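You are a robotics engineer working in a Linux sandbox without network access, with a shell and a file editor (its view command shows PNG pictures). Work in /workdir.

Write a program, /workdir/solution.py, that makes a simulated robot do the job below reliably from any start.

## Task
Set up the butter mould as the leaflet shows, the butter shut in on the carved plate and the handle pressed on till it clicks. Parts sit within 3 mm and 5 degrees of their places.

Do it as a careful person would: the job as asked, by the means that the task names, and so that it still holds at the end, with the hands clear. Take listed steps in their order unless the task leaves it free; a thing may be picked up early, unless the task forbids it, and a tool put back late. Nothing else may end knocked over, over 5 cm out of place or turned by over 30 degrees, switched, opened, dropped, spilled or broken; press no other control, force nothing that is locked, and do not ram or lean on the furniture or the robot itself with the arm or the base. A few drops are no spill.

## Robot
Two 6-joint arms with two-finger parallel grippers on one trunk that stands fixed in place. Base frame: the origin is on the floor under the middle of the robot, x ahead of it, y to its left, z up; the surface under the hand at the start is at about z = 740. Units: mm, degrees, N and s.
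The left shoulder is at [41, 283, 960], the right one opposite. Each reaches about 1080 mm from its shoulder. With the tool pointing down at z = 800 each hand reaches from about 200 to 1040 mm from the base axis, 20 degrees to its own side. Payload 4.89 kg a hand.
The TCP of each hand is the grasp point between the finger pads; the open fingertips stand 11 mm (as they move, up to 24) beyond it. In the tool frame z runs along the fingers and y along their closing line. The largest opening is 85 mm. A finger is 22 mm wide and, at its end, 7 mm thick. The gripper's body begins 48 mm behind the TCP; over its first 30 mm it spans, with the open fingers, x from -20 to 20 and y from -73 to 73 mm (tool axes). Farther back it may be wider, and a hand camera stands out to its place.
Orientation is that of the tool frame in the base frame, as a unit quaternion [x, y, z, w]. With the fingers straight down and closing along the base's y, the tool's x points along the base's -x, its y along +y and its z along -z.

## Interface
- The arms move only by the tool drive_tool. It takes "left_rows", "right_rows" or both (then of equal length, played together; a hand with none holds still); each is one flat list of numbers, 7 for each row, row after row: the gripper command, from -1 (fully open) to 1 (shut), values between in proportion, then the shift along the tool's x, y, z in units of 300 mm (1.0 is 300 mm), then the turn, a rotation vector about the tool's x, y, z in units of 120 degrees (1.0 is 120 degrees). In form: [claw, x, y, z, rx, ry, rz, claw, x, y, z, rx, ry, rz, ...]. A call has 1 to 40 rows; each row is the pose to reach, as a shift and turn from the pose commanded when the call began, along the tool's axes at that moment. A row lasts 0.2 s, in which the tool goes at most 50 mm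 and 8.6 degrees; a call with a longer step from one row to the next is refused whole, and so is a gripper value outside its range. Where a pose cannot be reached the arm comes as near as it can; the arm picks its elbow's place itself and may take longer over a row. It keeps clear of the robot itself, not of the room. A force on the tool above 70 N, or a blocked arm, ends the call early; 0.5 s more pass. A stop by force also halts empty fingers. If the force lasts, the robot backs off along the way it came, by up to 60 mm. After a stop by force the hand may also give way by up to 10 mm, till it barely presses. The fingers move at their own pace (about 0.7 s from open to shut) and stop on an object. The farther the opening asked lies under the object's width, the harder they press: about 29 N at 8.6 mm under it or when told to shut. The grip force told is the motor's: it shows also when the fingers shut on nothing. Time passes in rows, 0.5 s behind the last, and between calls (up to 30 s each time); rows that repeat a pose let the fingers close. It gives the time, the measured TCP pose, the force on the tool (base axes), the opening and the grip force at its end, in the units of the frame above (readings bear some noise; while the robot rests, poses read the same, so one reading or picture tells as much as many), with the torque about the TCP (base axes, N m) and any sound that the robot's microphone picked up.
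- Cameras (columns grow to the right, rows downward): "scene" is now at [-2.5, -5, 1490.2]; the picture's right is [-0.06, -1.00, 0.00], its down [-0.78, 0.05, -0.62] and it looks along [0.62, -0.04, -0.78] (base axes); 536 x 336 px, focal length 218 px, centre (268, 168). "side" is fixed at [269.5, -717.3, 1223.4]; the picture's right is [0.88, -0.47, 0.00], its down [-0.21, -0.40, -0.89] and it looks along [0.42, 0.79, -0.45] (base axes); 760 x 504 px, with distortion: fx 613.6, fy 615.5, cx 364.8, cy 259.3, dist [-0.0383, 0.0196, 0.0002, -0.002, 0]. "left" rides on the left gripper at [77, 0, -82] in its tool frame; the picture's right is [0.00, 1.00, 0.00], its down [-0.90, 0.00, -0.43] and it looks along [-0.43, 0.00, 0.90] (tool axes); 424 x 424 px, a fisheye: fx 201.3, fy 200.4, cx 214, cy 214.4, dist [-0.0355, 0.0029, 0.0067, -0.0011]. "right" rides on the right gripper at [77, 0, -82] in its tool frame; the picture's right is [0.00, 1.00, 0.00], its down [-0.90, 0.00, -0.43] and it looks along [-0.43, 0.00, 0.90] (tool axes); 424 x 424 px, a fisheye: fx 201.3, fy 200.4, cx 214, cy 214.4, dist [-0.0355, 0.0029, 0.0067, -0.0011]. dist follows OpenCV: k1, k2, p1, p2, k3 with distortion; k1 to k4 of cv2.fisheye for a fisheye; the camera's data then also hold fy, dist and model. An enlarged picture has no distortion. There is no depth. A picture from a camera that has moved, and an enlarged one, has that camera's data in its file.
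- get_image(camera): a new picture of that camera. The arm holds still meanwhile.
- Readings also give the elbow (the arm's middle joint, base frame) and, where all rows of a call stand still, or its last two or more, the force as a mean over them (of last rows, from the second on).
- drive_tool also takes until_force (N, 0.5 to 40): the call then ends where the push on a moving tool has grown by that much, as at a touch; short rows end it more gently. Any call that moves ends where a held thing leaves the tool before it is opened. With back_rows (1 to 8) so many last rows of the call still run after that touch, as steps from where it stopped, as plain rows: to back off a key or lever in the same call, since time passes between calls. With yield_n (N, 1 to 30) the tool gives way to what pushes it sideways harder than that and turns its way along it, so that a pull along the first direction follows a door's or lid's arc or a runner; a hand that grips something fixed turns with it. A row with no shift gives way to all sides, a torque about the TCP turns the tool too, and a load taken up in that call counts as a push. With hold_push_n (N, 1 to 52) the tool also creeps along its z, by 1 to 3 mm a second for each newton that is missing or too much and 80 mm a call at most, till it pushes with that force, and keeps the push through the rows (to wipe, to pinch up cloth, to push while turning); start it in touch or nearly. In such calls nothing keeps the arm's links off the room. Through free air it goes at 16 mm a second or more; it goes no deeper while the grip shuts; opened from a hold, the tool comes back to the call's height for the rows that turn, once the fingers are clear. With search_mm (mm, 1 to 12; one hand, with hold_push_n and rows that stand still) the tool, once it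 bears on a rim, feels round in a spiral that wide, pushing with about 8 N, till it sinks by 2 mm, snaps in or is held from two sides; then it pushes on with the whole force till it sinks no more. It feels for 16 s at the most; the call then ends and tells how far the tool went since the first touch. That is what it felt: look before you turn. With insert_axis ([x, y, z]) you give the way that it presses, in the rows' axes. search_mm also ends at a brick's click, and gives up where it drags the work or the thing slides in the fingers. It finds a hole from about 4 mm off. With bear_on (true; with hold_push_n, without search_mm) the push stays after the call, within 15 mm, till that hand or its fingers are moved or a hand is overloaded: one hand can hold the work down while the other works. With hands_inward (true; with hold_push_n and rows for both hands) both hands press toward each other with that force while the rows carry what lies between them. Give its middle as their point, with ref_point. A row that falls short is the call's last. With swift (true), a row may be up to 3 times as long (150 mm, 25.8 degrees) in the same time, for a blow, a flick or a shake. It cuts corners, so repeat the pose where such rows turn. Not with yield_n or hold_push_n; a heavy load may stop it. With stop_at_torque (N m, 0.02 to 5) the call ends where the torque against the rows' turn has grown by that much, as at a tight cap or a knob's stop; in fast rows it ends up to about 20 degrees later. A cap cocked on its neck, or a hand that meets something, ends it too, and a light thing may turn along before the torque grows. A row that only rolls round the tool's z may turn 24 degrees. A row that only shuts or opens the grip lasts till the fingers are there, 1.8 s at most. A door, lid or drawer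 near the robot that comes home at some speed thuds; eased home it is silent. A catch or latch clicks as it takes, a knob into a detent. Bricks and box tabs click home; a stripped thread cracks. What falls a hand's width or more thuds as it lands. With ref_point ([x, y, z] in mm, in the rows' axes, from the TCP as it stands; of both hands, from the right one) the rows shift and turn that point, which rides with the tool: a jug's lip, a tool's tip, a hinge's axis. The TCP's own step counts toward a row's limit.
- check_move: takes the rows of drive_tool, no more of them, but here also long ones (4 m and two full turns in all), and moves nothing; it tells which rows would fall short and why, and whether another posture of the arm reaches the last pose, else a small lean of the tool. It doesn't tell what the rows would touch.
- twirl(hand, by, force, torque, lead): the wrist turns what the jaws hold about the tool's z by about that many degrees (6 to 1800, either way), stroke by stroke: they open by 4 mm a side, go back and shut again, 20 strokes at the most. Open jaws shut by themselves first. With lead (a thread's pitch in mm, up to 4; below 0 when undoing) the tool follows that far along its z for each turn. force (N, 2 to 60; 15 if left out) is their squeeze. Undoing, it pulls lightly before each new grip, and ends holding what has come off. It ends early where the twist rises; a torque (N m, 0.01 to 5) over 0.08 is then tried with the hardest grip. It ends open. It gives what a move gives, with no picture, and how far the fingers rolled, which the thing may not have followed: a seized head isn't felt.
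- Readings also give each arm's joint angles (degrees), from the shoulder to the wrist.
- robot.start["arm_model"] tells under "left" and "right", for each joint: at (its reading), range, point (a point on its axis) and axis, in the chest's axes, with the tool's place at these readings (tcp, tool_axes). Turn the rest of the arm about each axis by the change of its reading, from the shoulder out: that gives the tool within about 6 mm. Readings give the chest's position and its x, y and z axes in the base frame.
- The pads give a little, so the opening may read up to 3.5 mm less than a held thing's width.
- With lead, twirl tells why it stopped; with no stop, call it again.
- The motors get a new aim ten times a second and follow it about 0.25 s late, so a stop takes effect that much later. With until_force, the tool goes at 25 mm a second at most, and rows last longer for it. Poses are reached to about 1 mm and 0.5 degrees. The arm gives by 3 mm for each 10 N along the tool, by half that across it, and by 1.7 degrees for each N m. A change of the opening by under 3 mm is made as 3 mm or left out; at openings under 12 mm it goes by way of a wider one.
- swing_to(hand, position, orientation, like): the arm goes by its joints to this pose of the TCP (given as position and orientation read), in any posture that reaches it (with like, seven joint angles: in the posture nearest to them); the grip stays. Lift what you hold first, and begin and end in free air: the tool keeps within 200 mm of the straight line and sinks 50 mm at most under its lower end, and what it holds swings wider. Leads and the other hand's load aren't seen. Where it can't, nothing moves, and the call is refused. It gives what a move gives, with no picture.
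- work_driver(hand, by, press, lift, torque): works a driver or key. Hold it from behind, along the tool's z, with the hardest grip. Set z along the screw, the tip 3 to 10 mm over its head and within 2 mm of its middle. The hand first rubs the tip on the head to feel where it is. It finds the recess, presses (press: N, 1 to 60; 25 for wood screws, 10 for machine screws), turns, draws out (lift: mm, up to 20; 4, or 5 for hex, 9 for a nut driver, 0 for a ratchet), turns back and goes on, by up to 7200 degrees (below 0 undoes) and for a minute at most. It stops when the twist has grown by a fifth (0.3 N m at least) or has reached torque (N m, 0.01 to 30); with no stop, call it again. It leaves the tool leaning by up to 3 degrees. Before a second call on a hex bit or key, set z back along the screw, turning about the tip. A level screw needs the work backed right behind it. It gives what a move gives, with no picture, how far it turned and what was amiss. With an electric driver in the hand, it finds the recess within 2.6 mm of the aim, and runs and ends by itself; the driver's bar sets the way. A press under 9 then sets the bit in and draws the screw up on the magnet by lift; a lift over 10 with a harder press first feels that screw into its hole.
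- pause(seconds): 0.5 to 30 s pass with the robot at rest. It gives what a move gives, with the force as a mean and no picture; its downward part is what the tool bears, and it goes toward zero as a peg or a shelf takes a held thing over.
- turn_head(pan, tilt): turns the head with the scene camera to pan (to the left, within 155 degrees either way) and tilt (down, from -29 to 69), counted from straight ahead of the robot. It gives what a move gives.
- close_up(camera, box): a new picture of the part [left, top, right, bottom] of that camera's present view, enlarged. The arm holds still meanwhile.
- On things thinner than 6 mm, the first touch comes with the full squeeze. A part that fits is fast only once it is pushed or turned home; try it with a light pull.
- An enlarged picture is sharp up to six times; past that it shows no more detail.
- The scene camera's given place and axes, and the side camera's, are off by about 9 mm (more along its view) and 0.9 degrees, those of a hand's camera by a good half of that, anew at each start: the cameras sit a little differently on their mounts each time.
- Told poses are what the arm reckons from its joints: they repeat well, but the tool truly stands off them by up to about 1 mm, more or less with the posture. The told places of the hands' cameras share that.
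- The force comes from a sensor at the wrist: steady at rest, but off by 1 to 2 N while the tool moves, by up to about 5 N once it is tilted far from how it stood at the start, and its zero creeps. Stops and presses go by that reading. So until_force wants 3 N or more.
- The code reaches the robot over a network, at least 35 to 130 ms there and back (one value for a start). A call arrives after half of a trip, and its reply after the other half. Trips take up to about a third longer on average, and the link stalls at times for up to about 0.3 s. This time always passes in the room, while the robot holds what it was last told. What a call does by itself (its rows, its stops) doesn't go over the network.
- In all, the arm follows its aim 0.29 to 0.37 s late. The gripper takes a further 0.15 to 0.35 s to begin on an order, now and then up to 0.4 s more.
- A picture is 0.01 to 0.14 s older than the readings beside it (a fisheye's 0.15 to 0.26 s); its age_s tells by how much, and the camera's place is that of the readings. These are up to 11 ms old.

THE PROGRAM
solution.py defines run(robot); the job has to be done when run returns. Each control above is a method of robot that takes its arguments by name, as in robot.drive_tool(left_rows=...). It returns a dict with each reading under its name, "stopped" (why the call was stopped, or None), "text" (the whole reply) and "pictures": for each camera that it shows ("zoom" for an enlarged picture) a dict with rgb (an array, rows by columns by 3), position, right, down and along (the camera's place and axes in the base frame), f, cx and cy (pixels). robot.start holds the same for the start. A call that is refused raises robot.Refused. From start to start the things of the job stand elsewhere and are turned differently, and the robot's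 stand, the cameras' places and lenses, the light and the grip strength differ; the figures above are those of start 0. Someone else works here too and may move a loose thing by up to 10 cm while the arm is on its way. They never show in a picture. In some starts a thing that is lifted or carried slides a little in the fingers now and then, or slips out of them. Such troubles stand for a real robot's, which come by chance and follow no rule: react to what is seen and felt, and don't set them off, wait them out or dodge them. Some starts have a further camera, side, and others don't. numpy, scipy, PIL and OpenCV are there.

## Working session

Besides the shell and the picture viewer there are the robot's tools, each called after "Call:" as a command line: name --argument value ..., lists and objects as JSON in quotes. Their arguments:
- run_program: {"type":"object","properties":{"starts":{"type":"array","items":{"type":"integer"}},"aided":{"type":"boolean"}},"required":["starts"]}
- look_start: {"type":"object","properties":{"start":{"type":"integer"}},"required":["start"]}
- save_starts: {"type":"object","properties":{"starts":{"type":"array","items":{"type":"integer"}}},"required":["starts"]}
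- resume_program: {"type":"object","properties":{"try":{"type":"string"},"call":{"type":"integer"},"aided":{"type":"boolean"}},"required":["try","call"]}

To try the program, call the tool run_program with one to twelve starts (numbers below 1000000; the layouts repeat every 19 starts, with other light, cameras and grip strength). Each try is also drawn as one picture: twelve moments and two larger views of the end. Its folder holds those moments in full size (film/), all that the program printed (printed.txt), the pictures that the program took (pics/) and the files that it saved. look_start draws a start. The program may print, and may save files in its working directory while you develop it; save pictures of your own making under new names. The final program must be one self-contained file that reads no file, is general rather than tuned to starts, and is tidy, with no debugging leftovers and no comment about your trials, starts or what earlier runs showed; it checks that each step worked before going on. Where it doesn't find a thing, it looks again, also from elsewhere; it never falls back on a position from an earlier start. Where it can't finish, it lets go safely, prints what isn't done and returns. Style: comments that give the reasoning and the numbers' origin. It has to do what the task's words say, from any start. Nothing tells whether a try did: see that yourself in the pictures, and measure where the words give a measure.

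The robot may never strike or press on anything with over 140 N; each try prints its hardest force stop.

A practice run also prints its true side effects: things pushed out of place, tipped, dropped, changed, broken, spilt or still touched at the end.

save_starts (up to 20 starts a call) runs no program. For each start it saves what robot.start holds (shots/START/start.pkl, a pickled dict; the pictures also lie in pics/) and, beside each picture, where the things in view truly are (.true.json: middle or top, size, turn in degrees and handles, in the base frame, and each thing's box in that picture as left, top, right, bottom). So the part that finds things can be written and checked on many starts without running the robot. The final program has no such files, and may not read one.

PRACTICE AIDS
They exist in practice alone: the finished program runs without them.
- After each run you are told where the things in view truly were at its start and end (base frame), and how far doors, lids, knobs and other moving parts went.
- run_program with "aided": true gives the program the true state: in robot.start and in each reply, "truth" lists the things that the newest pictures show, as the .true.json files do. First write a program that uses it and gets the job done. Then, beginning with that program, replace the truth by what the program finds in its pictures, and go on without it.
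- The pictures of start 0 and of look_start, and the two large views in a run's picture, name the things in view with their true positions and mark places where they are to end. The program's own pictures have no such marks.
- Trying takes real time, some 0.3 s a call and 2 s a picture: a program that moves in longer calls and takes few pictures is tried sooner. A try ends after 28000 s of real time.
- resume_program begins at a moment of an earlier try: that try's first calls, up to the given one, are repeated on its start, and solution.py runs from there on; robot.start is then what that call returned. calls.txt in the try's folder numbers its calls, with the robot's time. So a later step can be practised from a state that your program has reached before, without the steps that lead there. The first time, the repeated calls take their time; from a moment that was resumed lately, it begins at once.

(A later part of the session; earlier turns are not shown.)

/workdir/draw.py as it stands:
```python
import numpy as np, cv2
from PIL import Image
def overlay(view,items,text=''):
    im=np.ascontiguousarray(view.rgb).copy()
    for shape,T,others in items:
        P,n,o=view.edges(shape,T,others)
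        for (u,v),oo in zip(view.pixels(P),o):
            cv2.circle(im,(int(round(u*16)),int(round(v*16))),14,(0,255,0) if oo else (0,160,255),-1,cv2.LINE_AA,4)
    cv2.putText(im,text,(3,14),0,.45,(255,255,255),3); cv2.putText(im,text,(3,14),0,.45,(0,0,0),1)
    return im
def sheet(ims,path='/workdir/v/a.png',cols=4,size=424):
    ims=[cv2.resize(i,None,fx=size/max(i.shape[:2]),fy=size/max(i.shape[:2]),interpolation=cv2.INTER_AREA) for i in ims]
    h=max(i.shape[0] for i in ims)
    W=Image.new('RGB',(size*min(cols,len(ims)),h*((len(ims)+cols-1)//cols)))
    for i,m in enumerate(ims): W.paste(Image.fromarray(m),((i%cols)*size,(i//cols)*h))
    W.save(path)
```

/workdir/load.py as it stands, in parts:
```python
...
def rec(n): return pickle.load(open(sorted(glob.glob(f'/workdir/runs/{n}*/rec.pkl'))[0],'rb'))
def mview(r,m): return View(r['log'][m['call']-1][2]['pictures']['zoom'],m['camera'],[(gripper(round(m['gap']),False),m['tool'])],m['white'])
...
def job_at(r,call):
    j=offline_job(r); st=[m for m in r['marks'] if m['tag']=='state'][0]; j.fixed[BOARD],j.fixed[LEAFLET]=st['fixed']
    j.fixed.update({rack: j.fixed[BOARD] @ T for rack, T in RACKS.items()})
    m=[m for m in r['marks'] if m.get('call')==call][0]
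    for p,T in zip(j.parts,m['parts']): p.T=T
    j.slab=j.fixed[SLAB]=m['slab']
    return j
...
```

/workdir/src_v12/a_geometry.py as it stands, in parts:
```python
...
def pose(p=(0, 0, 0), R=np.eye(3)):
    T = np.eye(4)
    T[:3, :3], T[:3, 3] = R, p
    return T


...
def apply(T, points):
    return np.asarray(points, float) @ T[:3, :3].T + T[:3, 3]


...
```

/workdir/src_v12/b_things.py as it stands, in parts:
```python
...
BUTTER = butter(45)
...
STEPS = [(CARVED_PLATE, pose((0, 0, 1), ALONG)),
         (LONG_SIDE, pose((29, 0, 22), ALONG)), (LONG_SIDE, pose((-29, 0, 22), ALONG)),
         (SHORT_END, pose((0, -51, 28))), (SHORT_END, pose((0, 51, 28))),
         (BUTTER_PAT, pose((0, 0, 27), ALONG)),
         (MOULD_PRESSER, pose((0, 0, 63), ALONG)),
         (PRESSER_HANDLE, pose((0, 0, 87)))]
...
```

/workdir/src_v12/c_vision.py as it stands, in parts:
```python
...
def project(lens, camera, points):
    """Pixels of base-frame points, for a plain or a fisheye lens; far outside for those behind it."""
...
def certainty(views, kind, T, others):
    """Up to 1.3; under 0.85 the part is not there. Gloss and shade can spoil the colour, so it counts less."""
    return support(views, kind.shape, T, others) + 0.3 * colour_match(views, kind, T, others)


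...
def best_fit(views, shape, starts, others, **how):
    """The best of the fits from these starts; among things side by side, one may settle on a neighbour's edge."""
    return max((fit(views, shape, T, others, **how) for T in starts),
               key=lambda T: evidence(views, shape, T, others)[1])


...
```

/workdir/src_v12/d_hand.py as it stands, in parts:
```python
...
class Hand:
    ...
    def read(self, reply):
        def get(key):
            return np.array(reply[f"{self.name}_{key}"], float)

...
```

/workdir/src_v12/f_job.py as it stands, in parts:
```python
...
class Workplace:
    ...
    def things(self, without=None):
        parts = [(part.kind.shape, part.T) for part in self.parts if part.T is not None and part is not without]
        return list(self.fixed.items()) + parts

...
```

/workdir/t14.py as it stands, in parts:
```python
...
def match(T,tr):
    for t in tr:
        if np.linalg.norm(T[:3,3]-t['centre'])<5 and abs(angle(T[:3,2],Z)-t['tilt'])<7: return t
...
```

```bash
cd /workdir && cat src/d_hand.py src/e_plan.py
```

```text
# ---------------------------------------------------------------- one hand

APPROACH = 50       # mm back along the fingers before and after a grip; the deepest grip is 22
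RELEASE = 14        # mm by which the fingers open to let go
# High up before its own shoulder, a hand is clear of the table and of the other arm's work.
PARKING = {1: (450, 400, 1100), -1: (450, -400, 1100)}


class Trouble(Exception):
    """A step that did not work."""


class Arm:
    """The arm's kinematics, to tell beforehand whether a pose can be held with room to spare."""

    def __init__(self, start, name):
        model = start["arm_model"][name]
        chest = pose(start["chest position"], np.array(start["chest axes"]).T)
        used = np.linalg.norm(model["axis"], axis=1) > 0.5
        self.axes = unit(np.array(model["axis"])[used] @ chest[:3, :3].T)
        self.points = apply(chest, model["point"])[used]
        self.tool = chest @ pose(model["tcp"], Rotation.from_matrix(np.array(model["tool_axes"]).T).as_matrix())
        self.at, self.limits = np.array(model["at"])[used], np.array(model["range"])[used]
        self.known = {}

    def forward(self, angles):
        """The tool's pose, and each joint's point and axis."""
        T, points, axes = np.eye(4), [], []
        turns = Rotation.from_rotvec(self.axes * np.radians(angles - self.at)[:, None]).as_matrix()
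        for point, axis, R in zip(self.points, self.axes, turns):
            points.append(apply(T, point))
            axes.append(T[:3, :3] @ axis)
            T = T @ pose(point - R @ point, R)
        return T @ self.tool, np.array(points), np.array(axes)

    def outward(self, T):
        """The level direction from the shoulder to this pose."""
        return unit((T[:3, 3] - self.points[1]) * (1, 1, 0))

    def solve(self, goal):
        """Joint angles for the goal in the posture of the start, or None."""
        angles = self.at
        for target in line(self.tool, goal, 150, 30) + [goal] * 6:
            T, points, axes = self.forward(angles)
            error = np.r_[(target - T)[:3, 3] / 300, untwist(target @ inv(T))[3:]]
            J = np.c_[np.cross(axes, T[:3, 3] - points) / 300, axes].T
            angles = angles + np.degrees(np.linalg.solve(J.T @ J + 1e-3 * np.eye(6), J.T @ error))
        return angles if np.linalg.norm(error) < 0.005 else None

    def knuckles(self, goal):
        """Middles of the wrist's housings with the tool at the goal; None if that is out of easy reach."""
        key = tuple(np.round(np.r_[goal[:3, 3] / 6, goal[:3, 1] * 20, goal[:3, 2] * 20]))
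            self.known[key], angles = None, self.solve(goal)
            # 12 degrees short of a straight elbow leave 6 mm of reach to spare. Near half a turn of yaw,
            # a small correction could send the wrist all the way round.
            if (angles is not None and 25 < angles[4] < 155 and abs(yaw_of(goal)) < 165
                    and (angles > self.limits[:, 0] + 12).all() and (angles < self.limits[:, 1] - 12).all()):
                _, points, axes = self.forward(angles)
                wrist = points[4] + axes[4] * ((points[5] - points[4]) @ axes[4])
                knuckles = np.array([0.25 * points[2] + 0.75 * points[3], points[3], points[4], wrist])
                # Nearer than this to the line of the shoulders, the robot stops short of its own body.
                if np.linalg.norm((knuckles - self.points[1])[:, [0, 2]], axis=1).min() > 230:
                    self.known[key] = knuckles


class Hand:
    """One arm with its gripper and camera."""

    def __init__(self, robot, name):
        self.robot, self.name = robot, name
        self.side = 1 if name == "left" else -1
        self.arm = Arm(robot.start, name)
        # The part in the fingers, its pose in the tool's frame, and its width between the pads.
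        self.load, self.held, self.width = None, None, 0
        self.read(robot.start)
        self.aim, self.asked, self.at_rest = self.pose, 85, True
        self.lens = robot.start["pictures"][name]
        self.told_mount = inv(self.pose) @ pose(self.lens["position"], camera_axes(self.lens))
        self.mount, self.white, self.slab = self.told_mount, None, None

    def read(self, reply):
        def get(key):
            return np.array(reply[f"{self.name}_{key}"], float)

        self.reply = reply
        self.pose = pose(get("position"), Rotation.from_quat(get("orientation")).as_matrix())
        self.gap, self.squeeze = float(get("finger_gap")), float(get("finger_force"))
        # After a stop, or short of a pose that is out of reach, the robot counts on from where it is.
        if reply.get("stopped") or "out of reach" in reply.get("text", ""):
            self.aim = self.pose
        if self.load:
            self.load.T = self.pose @ self.held
            if not self.holds():
                part, self.load = self.load, None
                raise Trouble(f"the {part.kind.name} slipped out of the fingers")

    def holds(self):
        """Whether the part is between the fingers; with pads that give, the gap reads up to 3.5 mm under its width."""
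        return self.gap > self.width - 4.5 and self.squeeze > 0.7

    def rows(self, poses):
        """The rows for these poses; they count from the pose last commanded."""
        claw = np.clip(1 - 2 * self.asked / 85, -1, 1)
        steps = [untwist(inv(self.aim) @ T) for T in poses]
        return [float(v) for x in steps for v in (claw, *x[:3] / 300, *np.degrees(x[3:]) / 120)]

    def drive(self, poses, **options):
        """Runs through the poses; tells whether something stopped the hand on the way."""
        self.at_rest = False
        while poses:
            poses = line(self.aim, poses[0]) + poses[1:]
            # A call takes 40 rows, and a rotation vector is only of use well under half a turn.
            count = next((i for i, T in enumerate(poses[:40]) if apart(self.aim, T)[1] > 150), 40)
            batch, poses = poses[:count], poses[count:]
            reply = self.robot.drive_tool(**{f"{self.name}_rows": self.rows(batch)}, **options)
            self.aim = batch[-1]
            self.read(reply)
            if reply["stopped"]:
                return True
        return False

    def can_follow(self, *goals):
        """Asks the robot, which also knows where its own body and its other arm are."""
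        poses = [T for a, b in zip((self.aim, *goals), goals) for T in line(a, b, 300, 50)]
        return "fall short" not in self.robot.check_move(**{f"{self.name}_rows": self.rows(poses)})["text"]

    def go(self, *goals, step=45.0, rest=True):
        """A move through free air; with rest, the arm stands still enough for a picture at its end."""
        for retries in range(3, -1, -1):
            # The repeat of each goal keeps the arm from cutting the corner.
            legs = [line(a, b, step) + [b] for a, b in zip((self.aim, *goals), goals)]
            if not self.drive([T for leg in legs for T in leg] + [goals[-1]] * (2 if rest else 0)):
                break
            # The robot also reports a loss when the thing only shifts in the fingers.
            if not retries or "left the tool" not in self.reply["stopped"]:
                raise Trouble(f"the {self.name} hand was stopped on its way")
            goals = goals[np.argmin([min(sum(apart(self.pose, T)) for T in leg) for leg in legs]):]
        distance, degrees = apart(self.pose, goals[-1])
        if distance > 12 or degrees > 5:
            self.aim = self.pose
            raise Trouble(f"the {self.name} hand could not get to its place")
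        if rest:
            # The arm ignores up to 1 mm of its aim; more than that is an error left by a stop.
            self.aim = self.aim @ twist(untwist(inv(self.aim) @ self.pose) * (1 if distance > 1 else 0.5))
            self.at_rest = True

    def feel(self, *goals, newtons, step=3.0):
        """Goes by the goals till it meets this force; tells whether it was stopped."""
        return self.drive([T for a, b in zip((self.aim, *goals), goals) for T in line(a, b, step, 1.5) + [b]],
                          until_force=newtons)

    def grip(self, gap):
        self.asked = gap
        # The first finger to touch may nudge the thing, which the robot takes for losing it.
        for _ in range(3):
            if not self.drive([self.aim]):
                break

    def grip_softly(self, span):
        """Butter pushes back with 2.3 N for each mm of the gap, and dents from 7 N on; 2 to 4 N hold it well.

        A long closing may overshoot on so soft a thing. So the fingers come up to it in two of their shortest
        steps (2.7 mm are made as 3), aimed 2.5 mm under its span. If it turns and gives, they begin anew."""
        for _ in range(8):
            self.grip(span + 3.5)
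            self.grip(self.gap - 2.7)
            self.grip(self.gap - 2.7)
            span = self.gap + self.squeeze / 2.3
            if self.squeeze > 1.5 or span < self.width - 4:
                break

    def let_go(self):
        self.load = None
        self.grip(min(85, self.gap + RELEASE))
        self.go(backed(self.aim, APPROACH), step=20, rest=False)

    def settle(self):
        """Lets the arm come to rest, as a picture is up to 0.26 s older than its readings."""
        if not self.at_rest:
            self.read(self.robot.pause(seconds=0.5))
            self.at_rest = True

    def view(self, points, mount=None):
        """An enlarged picture that takes in these points."""
        self.settle()
        mount = self.mount if mount is None else mount
        pixels = project(self.lens, self.pose @ mount, points)
        # Past 60 degrees off the axis an undistorted picture is stretched beyond use.
        size = np.array(self.lens["rgb"].shape[1::-1])
        low = np.clip(pixels.min(0), 0.1 * size, 0.8 * size)
        high = np.clip(pixels.max(0), low + 0.1 * size, 0.9 * size)
        picture = self.robot.close_up(camera=self.name, box=[int(v) for v in (*low, *high)])["pictures"]["zoom"]
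        # The camera's axes are told ten times finer than the tool's.
        tool = pose(self.pose[:3, 3], camera_axes(picture) @ self.told_mount[:3, :3].T)
        self.pose = tool
        return View(picture, tool @ mount, [(gripper(round(self.gap), False), tool)], self.white)


# ---------------------------------------------------------------- planning

LIFT = 30           # mm straight up after a grip, which clears the racks
HOVER = 22          # mm over the first possible touch, in case the part has slid down in the fingers
CLEARANCE = 1.5     # mm between the fingers and what is not to be gripped; the arm is true to about 1
SLACK = 6           # mm that a part may be let go higher than planned, if it sits deeper in the fingers


class Room:
    """The (shape, pose) things that a hand and its load have to keep clear of."""

    def __init__(self, things):
        self.things = things
        self.clouds = [apply(T, shape.points) for shape, T in things]
        self.bounds = [(cloud.min(0) - (6, 6, 200), cloud.max(0) + 6) for cloud in self.clouds]

    def touches(self, shape, T, margin):
        """Convex solids overlap only where an edge of one runs through the other."""
        cloud = apply(T, shape.points)
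        low, high = cloud.min(0) - margin, cloud.max(0) + margin
        for thing, theirs, (a, b) in zip(self.things, self.clouds, self.bounds):
            if (a < high).all() and (b > low).all():
                mine = cloud[((cloud > a - margin) & (cloud < b + margin)).all(1)]
                theirs = theirs[((theirs > low) & (theirs < high)).all(1)]
                if (depth_in([thing], mine) > -margin).any() or (depth_in([(shape, T)], theirs) > -margin).any():
                    return True
        return False

    def admits(self, hand, T):
        """Whether the arm reaches the pose with its wrist (62 mm about each housing) in free air,
        and not under the other hand."""
        knuckles = hand.arm.knuckles(T)
        return (knuckles is not None and depth_in(self.things, knuckles).max() < -62 - 10
                and np.linalg.norm((knuckles - PARKING[-hand.side])[:, :2], axis=1).min() > 220)

    def route(self, hand, goal):
        """Waypoints to the goal, as low as is safe, since what slips out should not fall far."""
        # The fingers open or close on the way, and grow longer as they close.
        fingers = {gripper(round(hand.gap)), gripper(round(hand.gap if hand.load else hand.asked))}

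        def free(a, b, margin):
            poses = [T for T in line(a, b, 15, 6) if min(apart(T, end)[0] for end in (hand.aim, goal)) > 20]
            return not any(any(self.touches(shape, T, margin) for shape in fingers) or hand.load
                           and self.touches(hand.load.kind.shape, T @ hand.held, 1.4 * margin) for T in poses)

        def aloft(T, z, inward):
            """Over T; nearer to the shoulder where the arm is too short for that."""
            tries = (moved(T, (z - T[2, 3]) * Z - d * hand.arm.outward(T)) for d in range(inward, 200, 10))
            return next((U for U in tries if hand.arm.knuckles(U) is not None), T)

        if not hand.load and free(hand.aim, goal, 10):
            return [goal]
        # Margins for the ways up, across and down. Close beside something the upright ones have to be narrow,
        # and where the hand is all but touching, straight up is still the best way out.
        margins = (10, 10, 10), (0.5, 10, 0.5), (-30, 10, 0.5)
        for margins, rise, inward in itertools.product(margins, range(0, 260, 20), (0, 60)):
            z = max(hand.aim[2, 3], goal[2, 3]) + rise
            way = [hand.aim, aloft(hand.aim, z, inward), aloft(goal, z, inward), goal]
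            if all(map(free, way, way[1:], margins)):
                return way[1:]
        raise Trouble(f"the {hand.name} hand has no clear way")


@cache
def grasps(kind, grip):
    """The ways to hold a part by one pair of faces: tool poses in its frame, and a cost for a poor hold."""
    shape, frame = kind.shape, turn(Z, grip.about_z) @ turn(X, grip.about_x)
    axis, plane, span = frame[:, 1], frame.T[[0, 2]], np.arange(-150, 151)

    def solid(offset):
        points = grid(span, span) @ plane + (grip.middle + offset) * axis
        return depth_in([(shape, np.eye(4))], points).reshape(len(span), -1) > 0

    faces = solid(1.2 - grip.width / 2) & solid(grip.width / 2 - 1.2)
    wider = solid(-3 - grip.width / 2) | solid(grip.width / 2 + 3)
    # Each point stands for 5.5 mm2. The pad's rim alone is no hold, and its last row stays free,
    # since in a deeper grip the palm hides a wall's far end.
    pad = grid(np.linspace(-9.6, 9.6, 8), [0], np.arange(-1, -24, -2.0))
    tools, costs = [], []
    for degrees in range(0, 360, 6):
        R = frame @ turn(Y, degrees)
        across, _, deep = np.abs(shape.points @ R).max(0)
        tips = grid(np.arange(-(across // 9), across // 9 + 1) * 9, [grip.middle],
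                    np.arange(-(deep // 2), deep // 2 + 1) * 2) @ R.T
        touch, blocked = (mask[tuple(np.round((tips[:, None] + points @ R.T) @ plane.T - span[0]).astype(int).T)].T
                          for mask, points in ((faces, pad), (wider, pad + 2 * Z)))
        good = ((touch.sum(1) > 5) & touch[:, np.abs(pad[:, 0]) < 5].any(1)
                & ~touch[:, pad[:, 2] < -22].any(1) & ~blocked.any(1))
        tips, touch = tips[good], touch[good]
        contact = touch @ pad / touch.sum(1)[:, None]
        # A hold far from the centre of mass lets the part turn between the pads.
        lever = np.linalg.norm(np.cross(tips + contact @ R.T - shape.core.mean(0), axis), axis=1)
        cost = 2 * np.exp(-5.5 * touch.sum(1) / 200) + (lever / (15 if kind.soft else 50)) ** 2 + contact[:, 2] / 200
        for flip in (np.eye(3), turn(Z, 180)):
            tools += [pose(tip - tip_reach(grip.width) * R[:, 2], R @ flip) for tip in tips]
            costs += list(cost)
    return np.array(tools), np.array(costs)


def steps_to_upright(kind, up):
    """How many times a part with this side up has to be set down before it stands as in the mould.

    The fingers can't span its length, so it is only ever turned about y or z, a quarter at a time."""
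    if (abs(up[2]) if kind.soft else up[2]) > 0.75:
        return 0
    return 1 if (up[2] > -0.5 if kind.round else abs(up[0]) > 0.75) else 2


def resting_side(kind, up):
    """The side that comes up when a part held with this side up is let go on a flat top."""
    return max((rest @ R for rest in kind.rests for R in kind.likenesses), key=lambda side: side @ up)


@dataclass
class Transfer:
    """One pick and place: to the seat, or else to a free spot, to turn the part over or fetch it nearer."""
    hand: Hand
    to_seat: bool
    pick: np.ndarray     # the tool's pose
    held: np.ndarray     # the part's pose in the tool's frame
    up: np.ndarray       # the side of the part that is to end up on top
    roll: float          # degrees by which the pads meet the part askew
    width: float         # of the part between the pads, once they lie flat on it
    span: float          # of the part along the closing line, as it lies
    opening: int


class Planner:
    """Finds the cheapest transfers that take a part at pose T to its seat, or a step toward that."""

    def __init__(self, kind, T, seat, room, spots, may_fetch=True):
        self.kind, self.T, self.seat, self.room, self.spots = kind, T, seat, room, spots
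        self.may_fetch = may_fetch

    def leads_on(self, T, hands, may_fetch):
        """Whether there would be a transfer with the part at this other pose."""
        return any(Planner(self.kind, T, self.seat, self.room, self.spots, may_fetch).transfers(hands))

    def aims(self, up, by_edges, roll):
        """(to the seat or not, the side to end on top, the cost of the steps still to come)."""
        kind, steps = self.kind, steps_to_upright(self.kind, up)
        # With a finger under one edge it can only be set down on the other, and tips flat when let go.
        fetch = [(False, up if by_edges else resting_side(kind, up), 3.5 + 2.5 * steps)] if self.may_fetch else []
        if by_edges:
            return fetch
        sides = [Z, resting_side(kind, X), resting_side(kind, -X)] + ([] if kind.round else [-Z])
        return ([(True, side, 0) for side in ([Z, -Z] if kind.soft else [Z]) if not roll]
                + [(False, side, 2.5 + 2.5 * steps_to_upright(kind, side))
                   for side in sides if steps_to_upright(kind, side) < steps] + fetch)

    def options(self):
        """(cost, the part's pose, the tool's in its frame, width, roll, aim), the cheapest first."""
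        kind, found = self.kind, []
        variants = [(self.T @ pose(R=spin), 0, grip) for grip in kind.grips
                    for spin in (kind.likenesses if kind.round else [np.eye(3)])]
        if self.may_fetch and not kind.round:
            # The pads may have to meet a tilted part askew. That is too unsure a hold for the seat,
            # and by more than 16 degrees they would squeeze it out.
            variants += [(self.T, roll, grip) for grip in kind.grips for roll in (-16, -8, 8, 16)]
        for T, roll, grip in variants:
            tools, poor = grasps(kind, grip)
            # Askew, one face lies lower, and its finger has to reach that much deeper.
            tools = tools @ pose((0, 0, grip.width / 2 * np.sin(np.radians(abs(roll)))))
            tools[:, :3] = Rotation.from_rotvec(np.radians(roll) * tools[:, :3, 0]).as_matrix() @ tools[:, :3]

            def lean(up, spare):
                """The tool's lean with this side of the part up; endless where it reaches far under the part."""
                local = up @ tools[:, :3]
                lowest = local[:, 3] + (local[:, :3] @ gripper(grip.width).hull.T).min(1)
                clear = (lowest > (kind.shape.points @ up).min() + spare) & (np.abs(local[:, 1]) < 0.6)
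                return np.where(clear, np.degrees(np.arccos(np.clip(-local[:, 2], -1, 1))), np.inf)

            picking = lean(T[2, :3], -8)
            # With the camera toward the robot the wrist is in the middle of its range.
            base = poor + abs(roll) / 10 + 0.5 * (picking / 30) ** 2 + 0.15 * tools[:, :3, 0] @ T[0, :3]
            for to_seat, up, extra in self.aims(T[2, :3], grip.about_x % 90, roll):
                placing = lean(up, CLEARANCE)
                cost = base + extra + (1.2 if to_seat else 0.2) * (placing / 30) * (placing / 30 + 0.4)
                usable = (picking < 63) & (placing < (41 if to_seat else 63))
                found += [(cost[i], T, tools[i], grip.width, roll, to_seat, up) for i in np.flatnonzero(usable)]
        return sorted(found, key=lambda option: option[0])

    def can_release(self, tool, width):
        return not any(self.room.touches(gripper(round(width) + wider), backed(tool, d), CLEARANCE)
                       for wider, d in ((RELEASE, 0), (0, 0), (RELEASE, 25), (RELEASE, APPROACH)))

    def fall(self, place, width, most):
        """How far above its place the tool has to stop for the fingers to open freely; None if too far."""
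        return next((rise for rise in range(most + 1) if self.can_release(moved(place, rise * Z), width)), None)

    def goals(self, hand, to_seat, up, held, width, start, slack=0):
        """Poses of the part in which the hand that holds it so can set it down; the handiest first."""
        kind, G = self.kind, inv(held)
        if to_seat:
            groups = [[T for T in (self.seat @ pose(R=R) for R in kind.likenesses) if T[2, :3] @ up > 0.9]]
        else:
            foot = (kind.shape.points @ up).min()
            groups = ([pose(spot - foot * Z, turn(Z, a) @ swing(up, Z)) for a in range(0, 360, 30)]
                      for spot in self.spots)
        for group in groups:
            for T in sorted(group, key=lambda T: abs(yaw_of(T @ G)) + 0.6 * abs(yaw_of(T @ G) - yaw_of(start))):
                low, high = moved(T @ G, to_seat * kind.fall * Z), moved(T @ G, (to_seat * kind.entry + HOVER) * Z)
                # A plan keeps some reach to spare, since the part never sits in the fingers quite as planned.
                spare = 2 * (SLACK - slack) * hand.arm.outward(high)
                if (self.can_release(moved(low, slack * Z), width)
                        and self.room.admits(hand, low) and self.room.admits(hand, moved(high, spare))):
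                    yield T

    def transfers(self, hands):
        shape = self.kind.shape
        itself, fits_in_hand = Room([(shape, np.eye(4))]), {}
        for _, T, G, width, roll, to_seat, up in self.options():
            pick, span = T @ G, round(np.ptp(shape.points @ G[:3, 1])) if roll else width
            if G.tobytes() not in fits_in_hand:
                fits_in_hand[G.tobytes()] = not itself.touches(gripper(span + 3), G, -0.5)
            if not fits_in_hand[G.tobytes()] or self.room.touches(gripper(span), pick, CLEARANCE):
                continue
            able = [hand for hand in hands
                    if all(self.room.admits(hand, U) for U in (pick, backed(pick, APPROACH), moved(pick, LIFT * Z)))]
            openings = (opening for opening in (min(85, span + 24), span + 10) if span + 10 <= opening <= 85
                        and not any(self.room.touches(gripper(opening), backed(pick, d), 1.5) for d in (0, 25, 50)))
            opening = next(openings, None) if able else None
            for hand in able if opening else ():
                if next(self.goals(hand, to_seat, up, inv(G), width, pick), None) is not None:
                    yield Transfer(hand, to_seat, pick, inv(G), up, roll, width, span, opening)

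    def pushes(self, hands):
        """(hand, the tool's pose behind the part, the part's shift) for all that shut fingers could do."""
        shape, T, fingers = self.kind.shape, self.T, gripper(0)
        centre, itself = apply(T, shape.core.mean(0)), Room([(shape, T)])
        heading = np.degrees(np.arctan2(*T[1::-1, np.argmin(np.abs(T[2, :2]))]))
        heights = (apply(T, shape.hull)[:, 2].min() + 5, centre[2] - 2)
        # Upright; leaning back for more reach; leaning to either side, to get in beside something tall.
        leans = np.eye(3), turn(Y, -35), turn(X, -25), turn(X, 25)
        for lean, way, yaw, z in itertools.product(leans, range(0, 360, 45), (0, 90), heights):
            way, R = turn(Z, heading + way) @ X, lean @ tool_down((heading + way + yaw + 90) % 180 - 90)
            behind = (pose((*centre[:2], z) - back * way - tip_reach(0) * R[:, 2], R) for back in range(10, 120, 2))
            start = next((U for U in behind if not itself.touches(fingers, U, 5)), None)
            if start is None or any(self.room.touches(fingers, backed(start, d), CLEARANCE) for d in (0, 25, APPROACH)):
                continue
            able = [hand for hand in hands if all(self.room.admits(hand, backed(start, d)) for d in (0, APPROACH))]
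            for distance in range(10, 90, 10):
                end = moved(start, (distance + 6) * way)
                able = [hand for hand in able if self.room.admits(hand, end)]
                if not able or self.room.touches(fingers, end, CLEARANCE):
                    break
                if distance in (20, 40, 80):
                    yield able[0], start, distance * way

    def shoves(self, hands):
        """First the shortest pushes along a free way that lead to a transfer. Then any toward a free spot
        that meet no more than a rack or the board, since a part that leans on these rides up on them."""
        def free(shift, things):
            return (np.linalg.norm((self.T[:3, 3] + shift - self.seat[:3, 3])[:2]) < 300 and not any(
                sticks_in(self.kind.shape, moved(self.T, share * shift), things) for share in np.linspace(0, 1, 9)))

        @cache
        def helps(*shift):
            return free(np.array(shift), self.room.things) and self.leads_on(moved(self.T, shift), hands, True)

        pushes = sorted(self.pushes(hands), key=lambda push: np.linalg.norm(push[2]).round())
        yield from (push for push in pushes if helps(*push[2]))
        loose = [thing for thing in self.room.things if thing[0] not in (BOARD, *RACKS)]
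        target = (*self.spots, self.seat[:3, 3])[0]
        pushes.sort(key=lambda push: np.linalg.norm(self.T[:3, 3] + push[2] - target))
        yield from (push for push in pushes if free(push[2], loose))
```

```bash
cd /workdir && cat t74.py; echo ------; cat t72.py; echo ------; cat load.py; echo -----; cat ed.py; ls runs | tail -30
```

```text
exec(open('load.py').read())
import re
runs=[d.split('/')[1] for d in sorted(glob.glob('runs/0[3456]*/rec.pkl'))]
runs=[n for n in runs if n[:3] in ('039','041','047','058','059','060','065','068')]
for n in runs[int(sys.argv[1])::2]:
    r=rec(n); ms=[m for m in r['marks'] if m.get('call') and m['tag'].endswith('inspect')]; prev=0
    for l in open(f'runs/{n}/log.txt'):
        g=re.match(r'\s*(\d+)\s+\d+ inspect (.*?) (True|False) (\S*\[[^\]]*\])?',l)
        if not g: continue
        c=int(g[1]); grp=[m for m in ms if max(prev,c-7)<m['call']<=c]; prev=c
        if g[2]!='butter' or len(grp)<2: continue
        j=job_at(r,grp[0]['call']); p=j.parts[5]; seat=j.slab@p.seat
        if np.linalg.norm((p.T-seat)[:3,3])>15: continue
        views=[mview(r,m) for m in grp]; o=j.things(p); s=BUTTER
        C=best_fit(views,s,[seat@pose((x,y,0)) for x in(-1,1) for y in(-1,1)],o,freedom=(1,1,.2,.2,.2,1),reach=2)
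        F=best_fit(views,s,(slide(views,s,seat,o,(X,Y),6)[1],seat),o,reach=3)
        def d(T): e=evidence(views,s,T,o); return f'{fmt(inv(seat)@T)} sup {e[0]:.2f} n {e[1]:.0f} col {colour_match(views,p.kind,T,o):.2f}'
        print(n,c,g[3],g[4],'| held level',d(C),'| free',d(F),flush=True)
------
exec(open('load.py').read())
import re
# every logged inspect that succeeded: the old fit against the best of two
runs=[d.split('/')[1] for d in sorted(glob.glob('runs/0[456]*/rec.pkl'))]
runs=[n for n in runs if n[:3] in ('047','059','060','065')]
for n in runs[int(sys.argv[1])::2]:
    r=rec(n); ms=[m for m in r['marks'] if m.get('call') and m['tag'].endswith('inspect')]; cnt=0; prev=0
    for l in open(f'runs/{n}/log.txt'):
        g=re.match(r'\s*(\d+)\s+\d+ inspect (presser|handle|carved plate|long side|short end|butter) (True|False) (\S*\[[^\]]*\])?',l)
        if not g: continue
        c=int(g[1]); grp=[m for m in ms if max(prev,c-7)<m['call']<=c]; prev=c
        if len(grp)<2: continue
        j=job_at(r,grp[0]['call']); views=[mview(r,m) for m in grp]
        ps=[p for p in j.parts if p.kind.name==g[2] and p.T is not None]
        def offc(p):
            return sum(np.linalg.norm(v.pixels(p.T[:3,3])-np.array(v.rgb.shape[1::-1])/2) for v in views)
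        p=min(ps,key=offc); o=j.things(p); s=p.kind.shape
        slid=slide(views,s,p.T,o,(X,Y),6)[1]
        A=fit(views,s,slid,o,reach=3); B=best_fit(views,s,(slid,p.T),o,reach=3); cnt+=1
        if np.linalg.norm((A-B)[:3,3])>0.7:
            print(n,c,g[2],g[3],g[4],*[f'| {(T-p.T)[:3,3].round(1)} cert {certainty(views,p.kind,T,o):.2f} {evidence(views,s,T,o)[1]:.0f}' for T in (A,B)],flush=True)
    print(n,cnt,flush=True)
------
import pickle,time,glob,sys
for f in sorted(glob.glob('/workdir/src/*.py')): exec(open(f).read())
from draw import *
np.set_printoptions(precision=2,suppress=True,linewidth=200)
def eul(T): return np.r_[T[:3,3],Rotation.from_matrix(T[:3,:3]).as_euler('xyz',degrees=True)]
def rec(n): return pickle.load(open(sorted(glob.glob(f'/workdir/runs/{n}*/rec.pkl'))[0],'rb'))
def mview(r,m): return View(r['log'][m['call']-1][2]['pictures']['zoom'],m['camera'],[(gripper(round(m['gap']),False),m['tool'])],m['white'])
import json
def truth(s):
    d={}
    for f in glob.glob(f'/workdir/shots/{s%19}/pics/*.true.json'):
        j=json.load(open(f)); j=j if isinstance(j,list) else j.get('things',j)
        for t in j: d[t['name']]=t
    return d
NAMES={'carved plate':'carved plate','long side':'long mould side','short end':'short mould end','butter':'cold butter pat','presser':'mould presser','handle':'presser handle'}
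def offline_job(r):
    j=Job.__new__(Job); j.parts=[Part(k,s) for k,s in STEPS]; j.busy=None
    j.furnish([m for m in r['marks'] if m['tag']=='state'][0]['slab'])
    return j
def job_at(r,call):
    j=offline_job(r); st=[m for m in r['marks'] if m['tag']=='state'][0]; j.fixed[BOARD],j.fixed[LEAFLET]=st['fixed']
    j.fixed.update({rack: j.fixed[BOARD] @ T for rack, T in RACKS.items()})
    m=[m for m in r['marks'] if m.get('call')==call][0]
    for p,T in zip(j.parts,m['parts']): p.T=T
    j.slab=j.fixed[SLAB]=m['slab']
    return j
def views_at(r,*calls): return [mview(r,m) for m in r['marks'] if m.get('call') in calls]
def fmt(T): return 'None' if T is None else '['+' '.join('%.1f'%v for v in eul(T))+']'
-----
def sub(f,a,b):
    import glob
    f=glob.glob('/workdir/src/%s*'%f)[0] if len(f)==1 else f
    s=open(f).read(); assert s.count(a)==1,(f,a,s.count(a)); open(f,'w').write(s.replace(a,b))
062_start3010
062_start3011
063_start3010
064_start3012
064_start3013
064_start3014
064_start3015
064_start3016
064_start3017
065_start2165
065_start3001
065_start3003
065_start3013
065_start3014
065_start3016
066_start3018
066_start3019
066_start3020
066_start3021
066_start3022
066_start3023
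067_start3024
067_start3025
067_start3026
067_start3027
067_start3028
067_start3029
068_start3022
068_start3026
068_start3029
```

```bash
cd /workdir && cat > t75.py <<'EOF'
exec(open('load.py').read())
import re
# every logged inspect that succeeded: share of the accepted hull within each picture
runs=[d.split('/')[1] for d in sorted(glob.glob('runs/0[3456]*/rec.pkl'))]
runs=[n for n in runs if n[:3] in ('035','039','041','047','058','059','060','065','068')]
out=[]
for n in runs[int(sys.argv[1])::2]:
    try:
        r=rec(n); ms=[m for m in r['marks'] if m.get('call') and m['tag'].endswith('inspect')]; prev=0
        for l in open(f'runs/{n}/log.txt'):
            g=re.match(r'\s*(\d+)\s+\d+ inspect (presser|handle|carved plate|long side|short end|butter) (True|False) \S*?\[([^\]]*)\]',l)
            if not g or g[3]=='False': continue
            c=int(g[1]); grp=[m for m in ms if max(prev,c-7)<m['call']<=c]; prev=c
            if not grp: continue
            if len(out)==0: print(l.strip())
            x=np.array(g[4].replace(',',' ').split(),float)
            kind=[k for k,_ in STEPS if k.name==g[2]][0]
            T=pose(x[:3],Rotation.from_euler('xyz',x[3:6],degrees=True).as_matrix())
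            sh=[]
            for m in grp:
                pic=r['log'][m['call']-1][2]['pictures']['zoom']
                px=project(pic,m['camera'],apply(T,kind.shape.points)); h,w=pic['rgb'].shape[:2]
                sh.append(np.mean((px[:,0]>3)&(px[:,0]<w-4)&(px[:,1]>3)&(px[:,1]<h-4)))
            out.append(np.mean(sh))
            if np.mean(sh)<0.97: print(n,c,g[2],np.round(sh,2),flush=True)
    except Exception as e: print(n,'ERR',repr(e))
print(len(out),np.percentile(out,[0,1,5,50]))
EOF
(python3 t75.py 0 > /tmp/a0.txt 2>&1 &) ; python3 t75.py 1 > /tmp/a1.txt 2>&1; sleep 5; cat /tmp/a0.txt /tmp/a1.txt | head -80; grep -n "inspect" runs/068_start3022/log.txt | head -5
```

```text
39   102 inspect carved plate True [915.6 -208.0 761.9 -0.3 0.0 124.8] {'sup': 1.0, 'col': 0.97, 'rgb': '0.31 0.37 -0.40 -0.29 -0.76 -0.52'} cpu 0
035_start70 62 carved plate [0. 0.]
035_start70 114 long side [0. 0.]
035_start70 165 long side [0. 0.]
035_start72 62 carved plate [0. 0.]
035_start72 159 long side [0. 0.]
035_start72 353 long side [0. 0.]
035_start72 421 short end [0. 0.]
035_start72 473 short end [0. 0.]
035_start74 62 carved plate [0. 0.]
035_start74 116 long side [0. 0.]
035_start74 169 long side [0. 0.]
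035_start74 197 short end [0. 0. 0.]
035_start74 236 short end [0. 0.]
035_start74 264 short end [0. 0. 0.]
035_start74 287 short end [0. 0.]
039_start100 87 carved plate [0. 0. 0.]
039_start100 110 carved plate [0. 0.]
039_start100 137 long side [0. 0.]
039_start100 184 long side [0. 0.]
039_start100 211 short end [0. 0.]
039_start100 260 short end [0. 0.]
039_start100 349 butter [0. 0. 0.]
039_start100 384 presser [0. 0.]
039_start100 411 handle [0. 0.]
039_start109 62 carved plate [0. 0.]
039_start109 90 long side [0. 0.]
039_start109 117 long side [0. 0.]
039_start109 144 short end [0. 0.]
039_start109 171 short end [0. 0.]
039_start109 209 butter [0. 0. 0.]
039_start109 242 presser [0. 0.]
039_start109 414 handle [0. 0.]
039_start97 63 carved plate [0. 0.]
039_start97 91 long side [0. 0.]
039_start97 118 long side [0. 0.]
039_start97 145 short end [0. 0.]
039_start97 172 short end [0. 0.]
039_start97 210 butter [0. 0. 0.]
041_start104 62 carved plate [0. 0.]
041_start104 89 long side [0. 0.]
041_start104 123 long side [0. 0.]
041_start104 150 short end [0. 0.]
041_start104 177 short end [0. 0.]
041_start104 215 butter [0. 0. 0.]
041_start104 248 presser [0. 0.]
041_start104 275 handle [0. 0.]
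041_start108 63 carved plate [0. 0.]
041_start108 91 long side [0. 0.]
041_start108 118 long side [0. 0.]
041_start108 145 short end [0. 0.]
041_start108 172 short end [0. 0.]
041_start108 210 butter [0. 0. 0.]
041_start108 245 presser [0. 0.]
041_start108 272 handle [0. 0.]
041_start97 63 carved plate [0. 0.]
041_start97 91 long side [0. 0.]
041_start97 118 long side [0. 0.]
041_start97 145 short end [0. 0.]
041_start97 172 short end [0. 0.]
041_start97 235 butter [0. 0. 0.]
041_start97 269 presser [0. 0.]
041_start97 297 handle [0. 0.]
047_start1001 63 carved plate [0. 0.]
047_start1001 91 long side [0. 0.]
047_start1001 118 long side [0. 0.]
047_start1001 145 short end [0. 0.]
047_start1001 172 short end [0. 0.]
047_start1001 211 butter [0. 0. 0.]
047_start1001 247 presser [0. 0.]
047_start1001 275 handle [0. 0.]
047_start1005 62 carved plate [0. 0.]
047_start1005 90 long side [0. 0.]
047_start1005 117 long side [0. 0.]
047_start1005 145 short end [0. 0.]
047_start1005 173 short end [0. 0.]
047_start1005 211 butter [0. 0. 0.]
047_start1005 244 presser [0. 0.]
047_start1005 272 handle [0. 0.]
058_start1003 62 carved plate [0. 0.]
4: 40   102 inspect carved plate True [553.8 88.9 751.1 -2.9 -3.0 39.5] {'sup': 1.0, 'col': 0.96, 'rgb': '0.34 0.41 -0.46 -0.38 -0.76 -0.49'} cpu 0
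16: 63   137 inspect carved plate True seat[-0.0 -0.5 -0.3 -0.6 0.4 0.0] {'sup': 1.0} cpu 0
17: 67   144 inspect long side True [705.5 149.4 786.1 -0.0 0.2 90.1] {'sup': 0.96, 'col': 0.98, 'rgb': '0.17 0.33 -0.50 -0.30 -1.05 -0.22'} cpu 1
29: 90   183 inspect long side True seat[-0.5 -0.3 -0.3 0.1 0.2 -0.0] {'sup': 1.0} cpu 0
30: 94   190 inspect long side True [645.5 149.2 785.8 -0.1 0.2 90.1] {'sup': 0.98, 'col': 1.0, 'rgb': '0.17 0.21 -0.38 -0.31 -0.40 -0.27'} cpu 1
```

```bash
cd /workdir && python3 - <<'EOF'
s=open('t75.py').read()
s=s.replace("if not g or g[3]=='False': continue","if not g or g[3]=='False': continue\n            if 'seat[' in l: prev=int(g[1]); continue")
open('t75.py','w').write(s)
EOF
(python3 t75.py 0 > /tmp/a0.txt 2>&1 &) ; python3 t75.py 1 > /tmp/a1.txt 2>&1; sleep 8; cat /tmp/a0.txt /tmp/a1.txt | head -80
```

```text
39   102 inspect carved plate True [915.6 -208.0 761.9 -0.3 0.0 124.8] {'sup': 1.0, 'col': 0.97, 'rgb': '0.31 0.37 -0.40 -0.29 -0.76 -0.52'} cpu 0
254 [1. 1. 1. 1.]
39    97 inspect carved plate True [559.4 -248.8 750.8 5.4 2.4 -117.4] {'sup': 1.0, 'col': 1.0, 'rgb': '0.34 0.39 -0.46 -0.39 -0.77 -0.55'} cpu 0
039_start103 230 presser [0.26 0.51]
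245 [0.38 1.   1.   1.  ]
```

```bash
cd /workdir && cat > t76.py <<'EOF'
exec(open('load.py').read())
import re
runs=[d.split('/')[1] for d in sorted(glob.glob('runs/0[3456]*/rec.pkl'))]
runs=[n for n in runs if n[:3] in ('047','058','059','060','065','068')]
for n in runs[int(sys.argv[1])::2]:
    r=rec(n); ms=[m for m in r['marks'] if m.get('call') and m['tag'].endswith('inspect')]; prev=0; empty=None
    for l in open(f'runs/{n}/log.txt'):
        g=re.match(r'\s*(\d+)\s+\d+ inspect (.*?) (True|False) (\S*\[[^\]]*\])?',l)
        if not g: continue
        c=int(g[1]); grp=[m for m in ms if max(prev,c-7)<m['call']<=c]; prev=c
        if g[2]=='short end' and 'seat[' in l: empty=grp
        if g[2]!='butter' or len(grp)<2: continue
        j=job_at(r,grp[0]['call']); p=j.parts[5]; seat=j.slab@p.seat
        if np.linalg.norm((p.T-seat)[:3,3])>15: continue
        views=[mview(r,m) for m in grp]; o=j.things(p); s=BUTTER
        def lev(views,dz):
            C=best_fit(views,s,[seat@pose((x,y,dz)) for x in(-1,1) for y in(-1,1)],o,freedom=(1,1,.2,.2,.2,1),reach=2)
            return '%.2f'%certainty(views,p.kind,C,o)
        print(n,c,'seat',lev(views,0),'lower',[lev(views,dz) for dz in (-5,-10,-15,-20)],'empty',lev([mview(r,m) for m in empty],0) if empty else None,flush=True)
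EOF
(python3 t76.py 0 > /tmp/a0.txt 2>&1 &) ; python3 t76.py 1 > /tmp/a1.txt 2>&1; sleep 8; cat /tmp/a0.txt /tmp/a1.txt | head -80
```

```text
047_start1001 211 seat 1.21 lower ['0.99', '0.96', '0.56', '0.53'] empty 0.57
047_start1005 211 seat 1.12 lower ['0.75', '0.99', '0.79', '0.64'] empty 0.25
058_start1003 212 seat 1.25 lower ['0.88', '0.96', '0.69', '0.80'] empty 0.59
058_start2079 212 seat 1.25 lower ['0.97', '0.88', '0.58', '0.57'] empty 0.54
058_start2079 220 seat 1.25 lower ['0.92', '0.92', '0.56', '0.45'] empty 0.57
058_start2079 229 seat 1.19 lower ['0.91', '0.86', '0.59', '0.46'] empty 0.55
058_start2154 337 seat 1.27 lower ['1.01', '0.94', '0.85', '0.44'] empty 0.47
059_start2058 297 seat 1.18 lower ['0.92', '0.88', '0.65', '0.58'] empty 0.59
059_start2065 234 seat 1.10 lower ['0.93', '1.07', '0.85', '0.67'] empty 0.35
059_start2187 257 seat 1.16 lower ['0.84', '1.05', '0.88', '0.80'] empty 0.65
060_start2032 210 seat 1.11 lower ['0.89', '0.97', '0.85', '0.68'] empty 0.53
060_start2120 210 seat 0.98 lower ['0.96', '0.73', '0.56', '0.65'] empty 0.43
060_start2165 210 seat 1.22 lower ['0.94', '0.71', '0.51', '0.75'] empty 0.59
065_start2165 210 seat 1.27 lower ['0.99', '0.74', '0.51', '0.40'] empty 0.53
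065_start3003 212 seat 1.21 lower ['0.98', '0.76', '0.53', '0.58'] empty 0.47
065_start3014 235 seat 1.23 lower ['1.00', '1.01', '0.83', '0.60'] empty 0.48
068_start3022 212 seat 1.09 lower ['0.75', '0.61', '0.68', '0.59'] empty 0.38
068_start3022 231 seat 1.26 lower ['0.95', '0.73', '0.66', '0.60'] empty 0.37
047_start1002 211 seat 1.13 lower ['0.88', '1.04', '0.85', '0.70'] empty 0.41
047_start1004 288 seat 1.16 lower ['0.94', '1.01', '0.99', '0.80'] empty 0.69
047_start1006 233 seat 1.10 lower ['0.91', '0.78', '0.45', '0.56'] empty 0.55
058_start2021 258 seat 1.22 lower ['0.76', '1.07', '0.88', '0.80'] empty 0.26
058_start2104 211 seat 1.09 lower ['0.94', '0.79', '0.94', '0.36'] empty 0.49
059_start2059 212 seat 1.12 lower ['1.01', '1.09', '0.84', '0.71'] empty 0.47
059_start2138 211 seat 1.20 lower ['0.97', '0.96', '0.56', '0.49'] empty 0.60
059_start2190 258 seat 1.21 lower ['1.03', '1.08', '0.95', '0.53'] empty 0.56
060_start2103 211 seat 1.16 lower ['0.94', '0.99', '0.49', '0.56'] empty 0.64
060_start2122 234 seat 1.17 lower ['0.91', '0.81', '0.73', '0.43'] empty 0.60
060_start2195 260 seat 1.11 lower ['0.91', '0.89', '0.71', '0.58'] empty 0.40
065_start3001 210 seat 1.11 lower ['0.81', '0.77', '0.67', '0.52'] empty 0.44
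065_start3013 235 seat 1.22 lower ['0.95', '1.00', '0.79', '0.71'] empty 0.58
065_start3016 211 seat 1.08 lower ['1.03', '1.03', '0.50', '0.72'] empty 0.43
068_start3026 287 seat 0.93 lower ['0.83', '0.96', '0.80', '0.60'] empty 0.58
```

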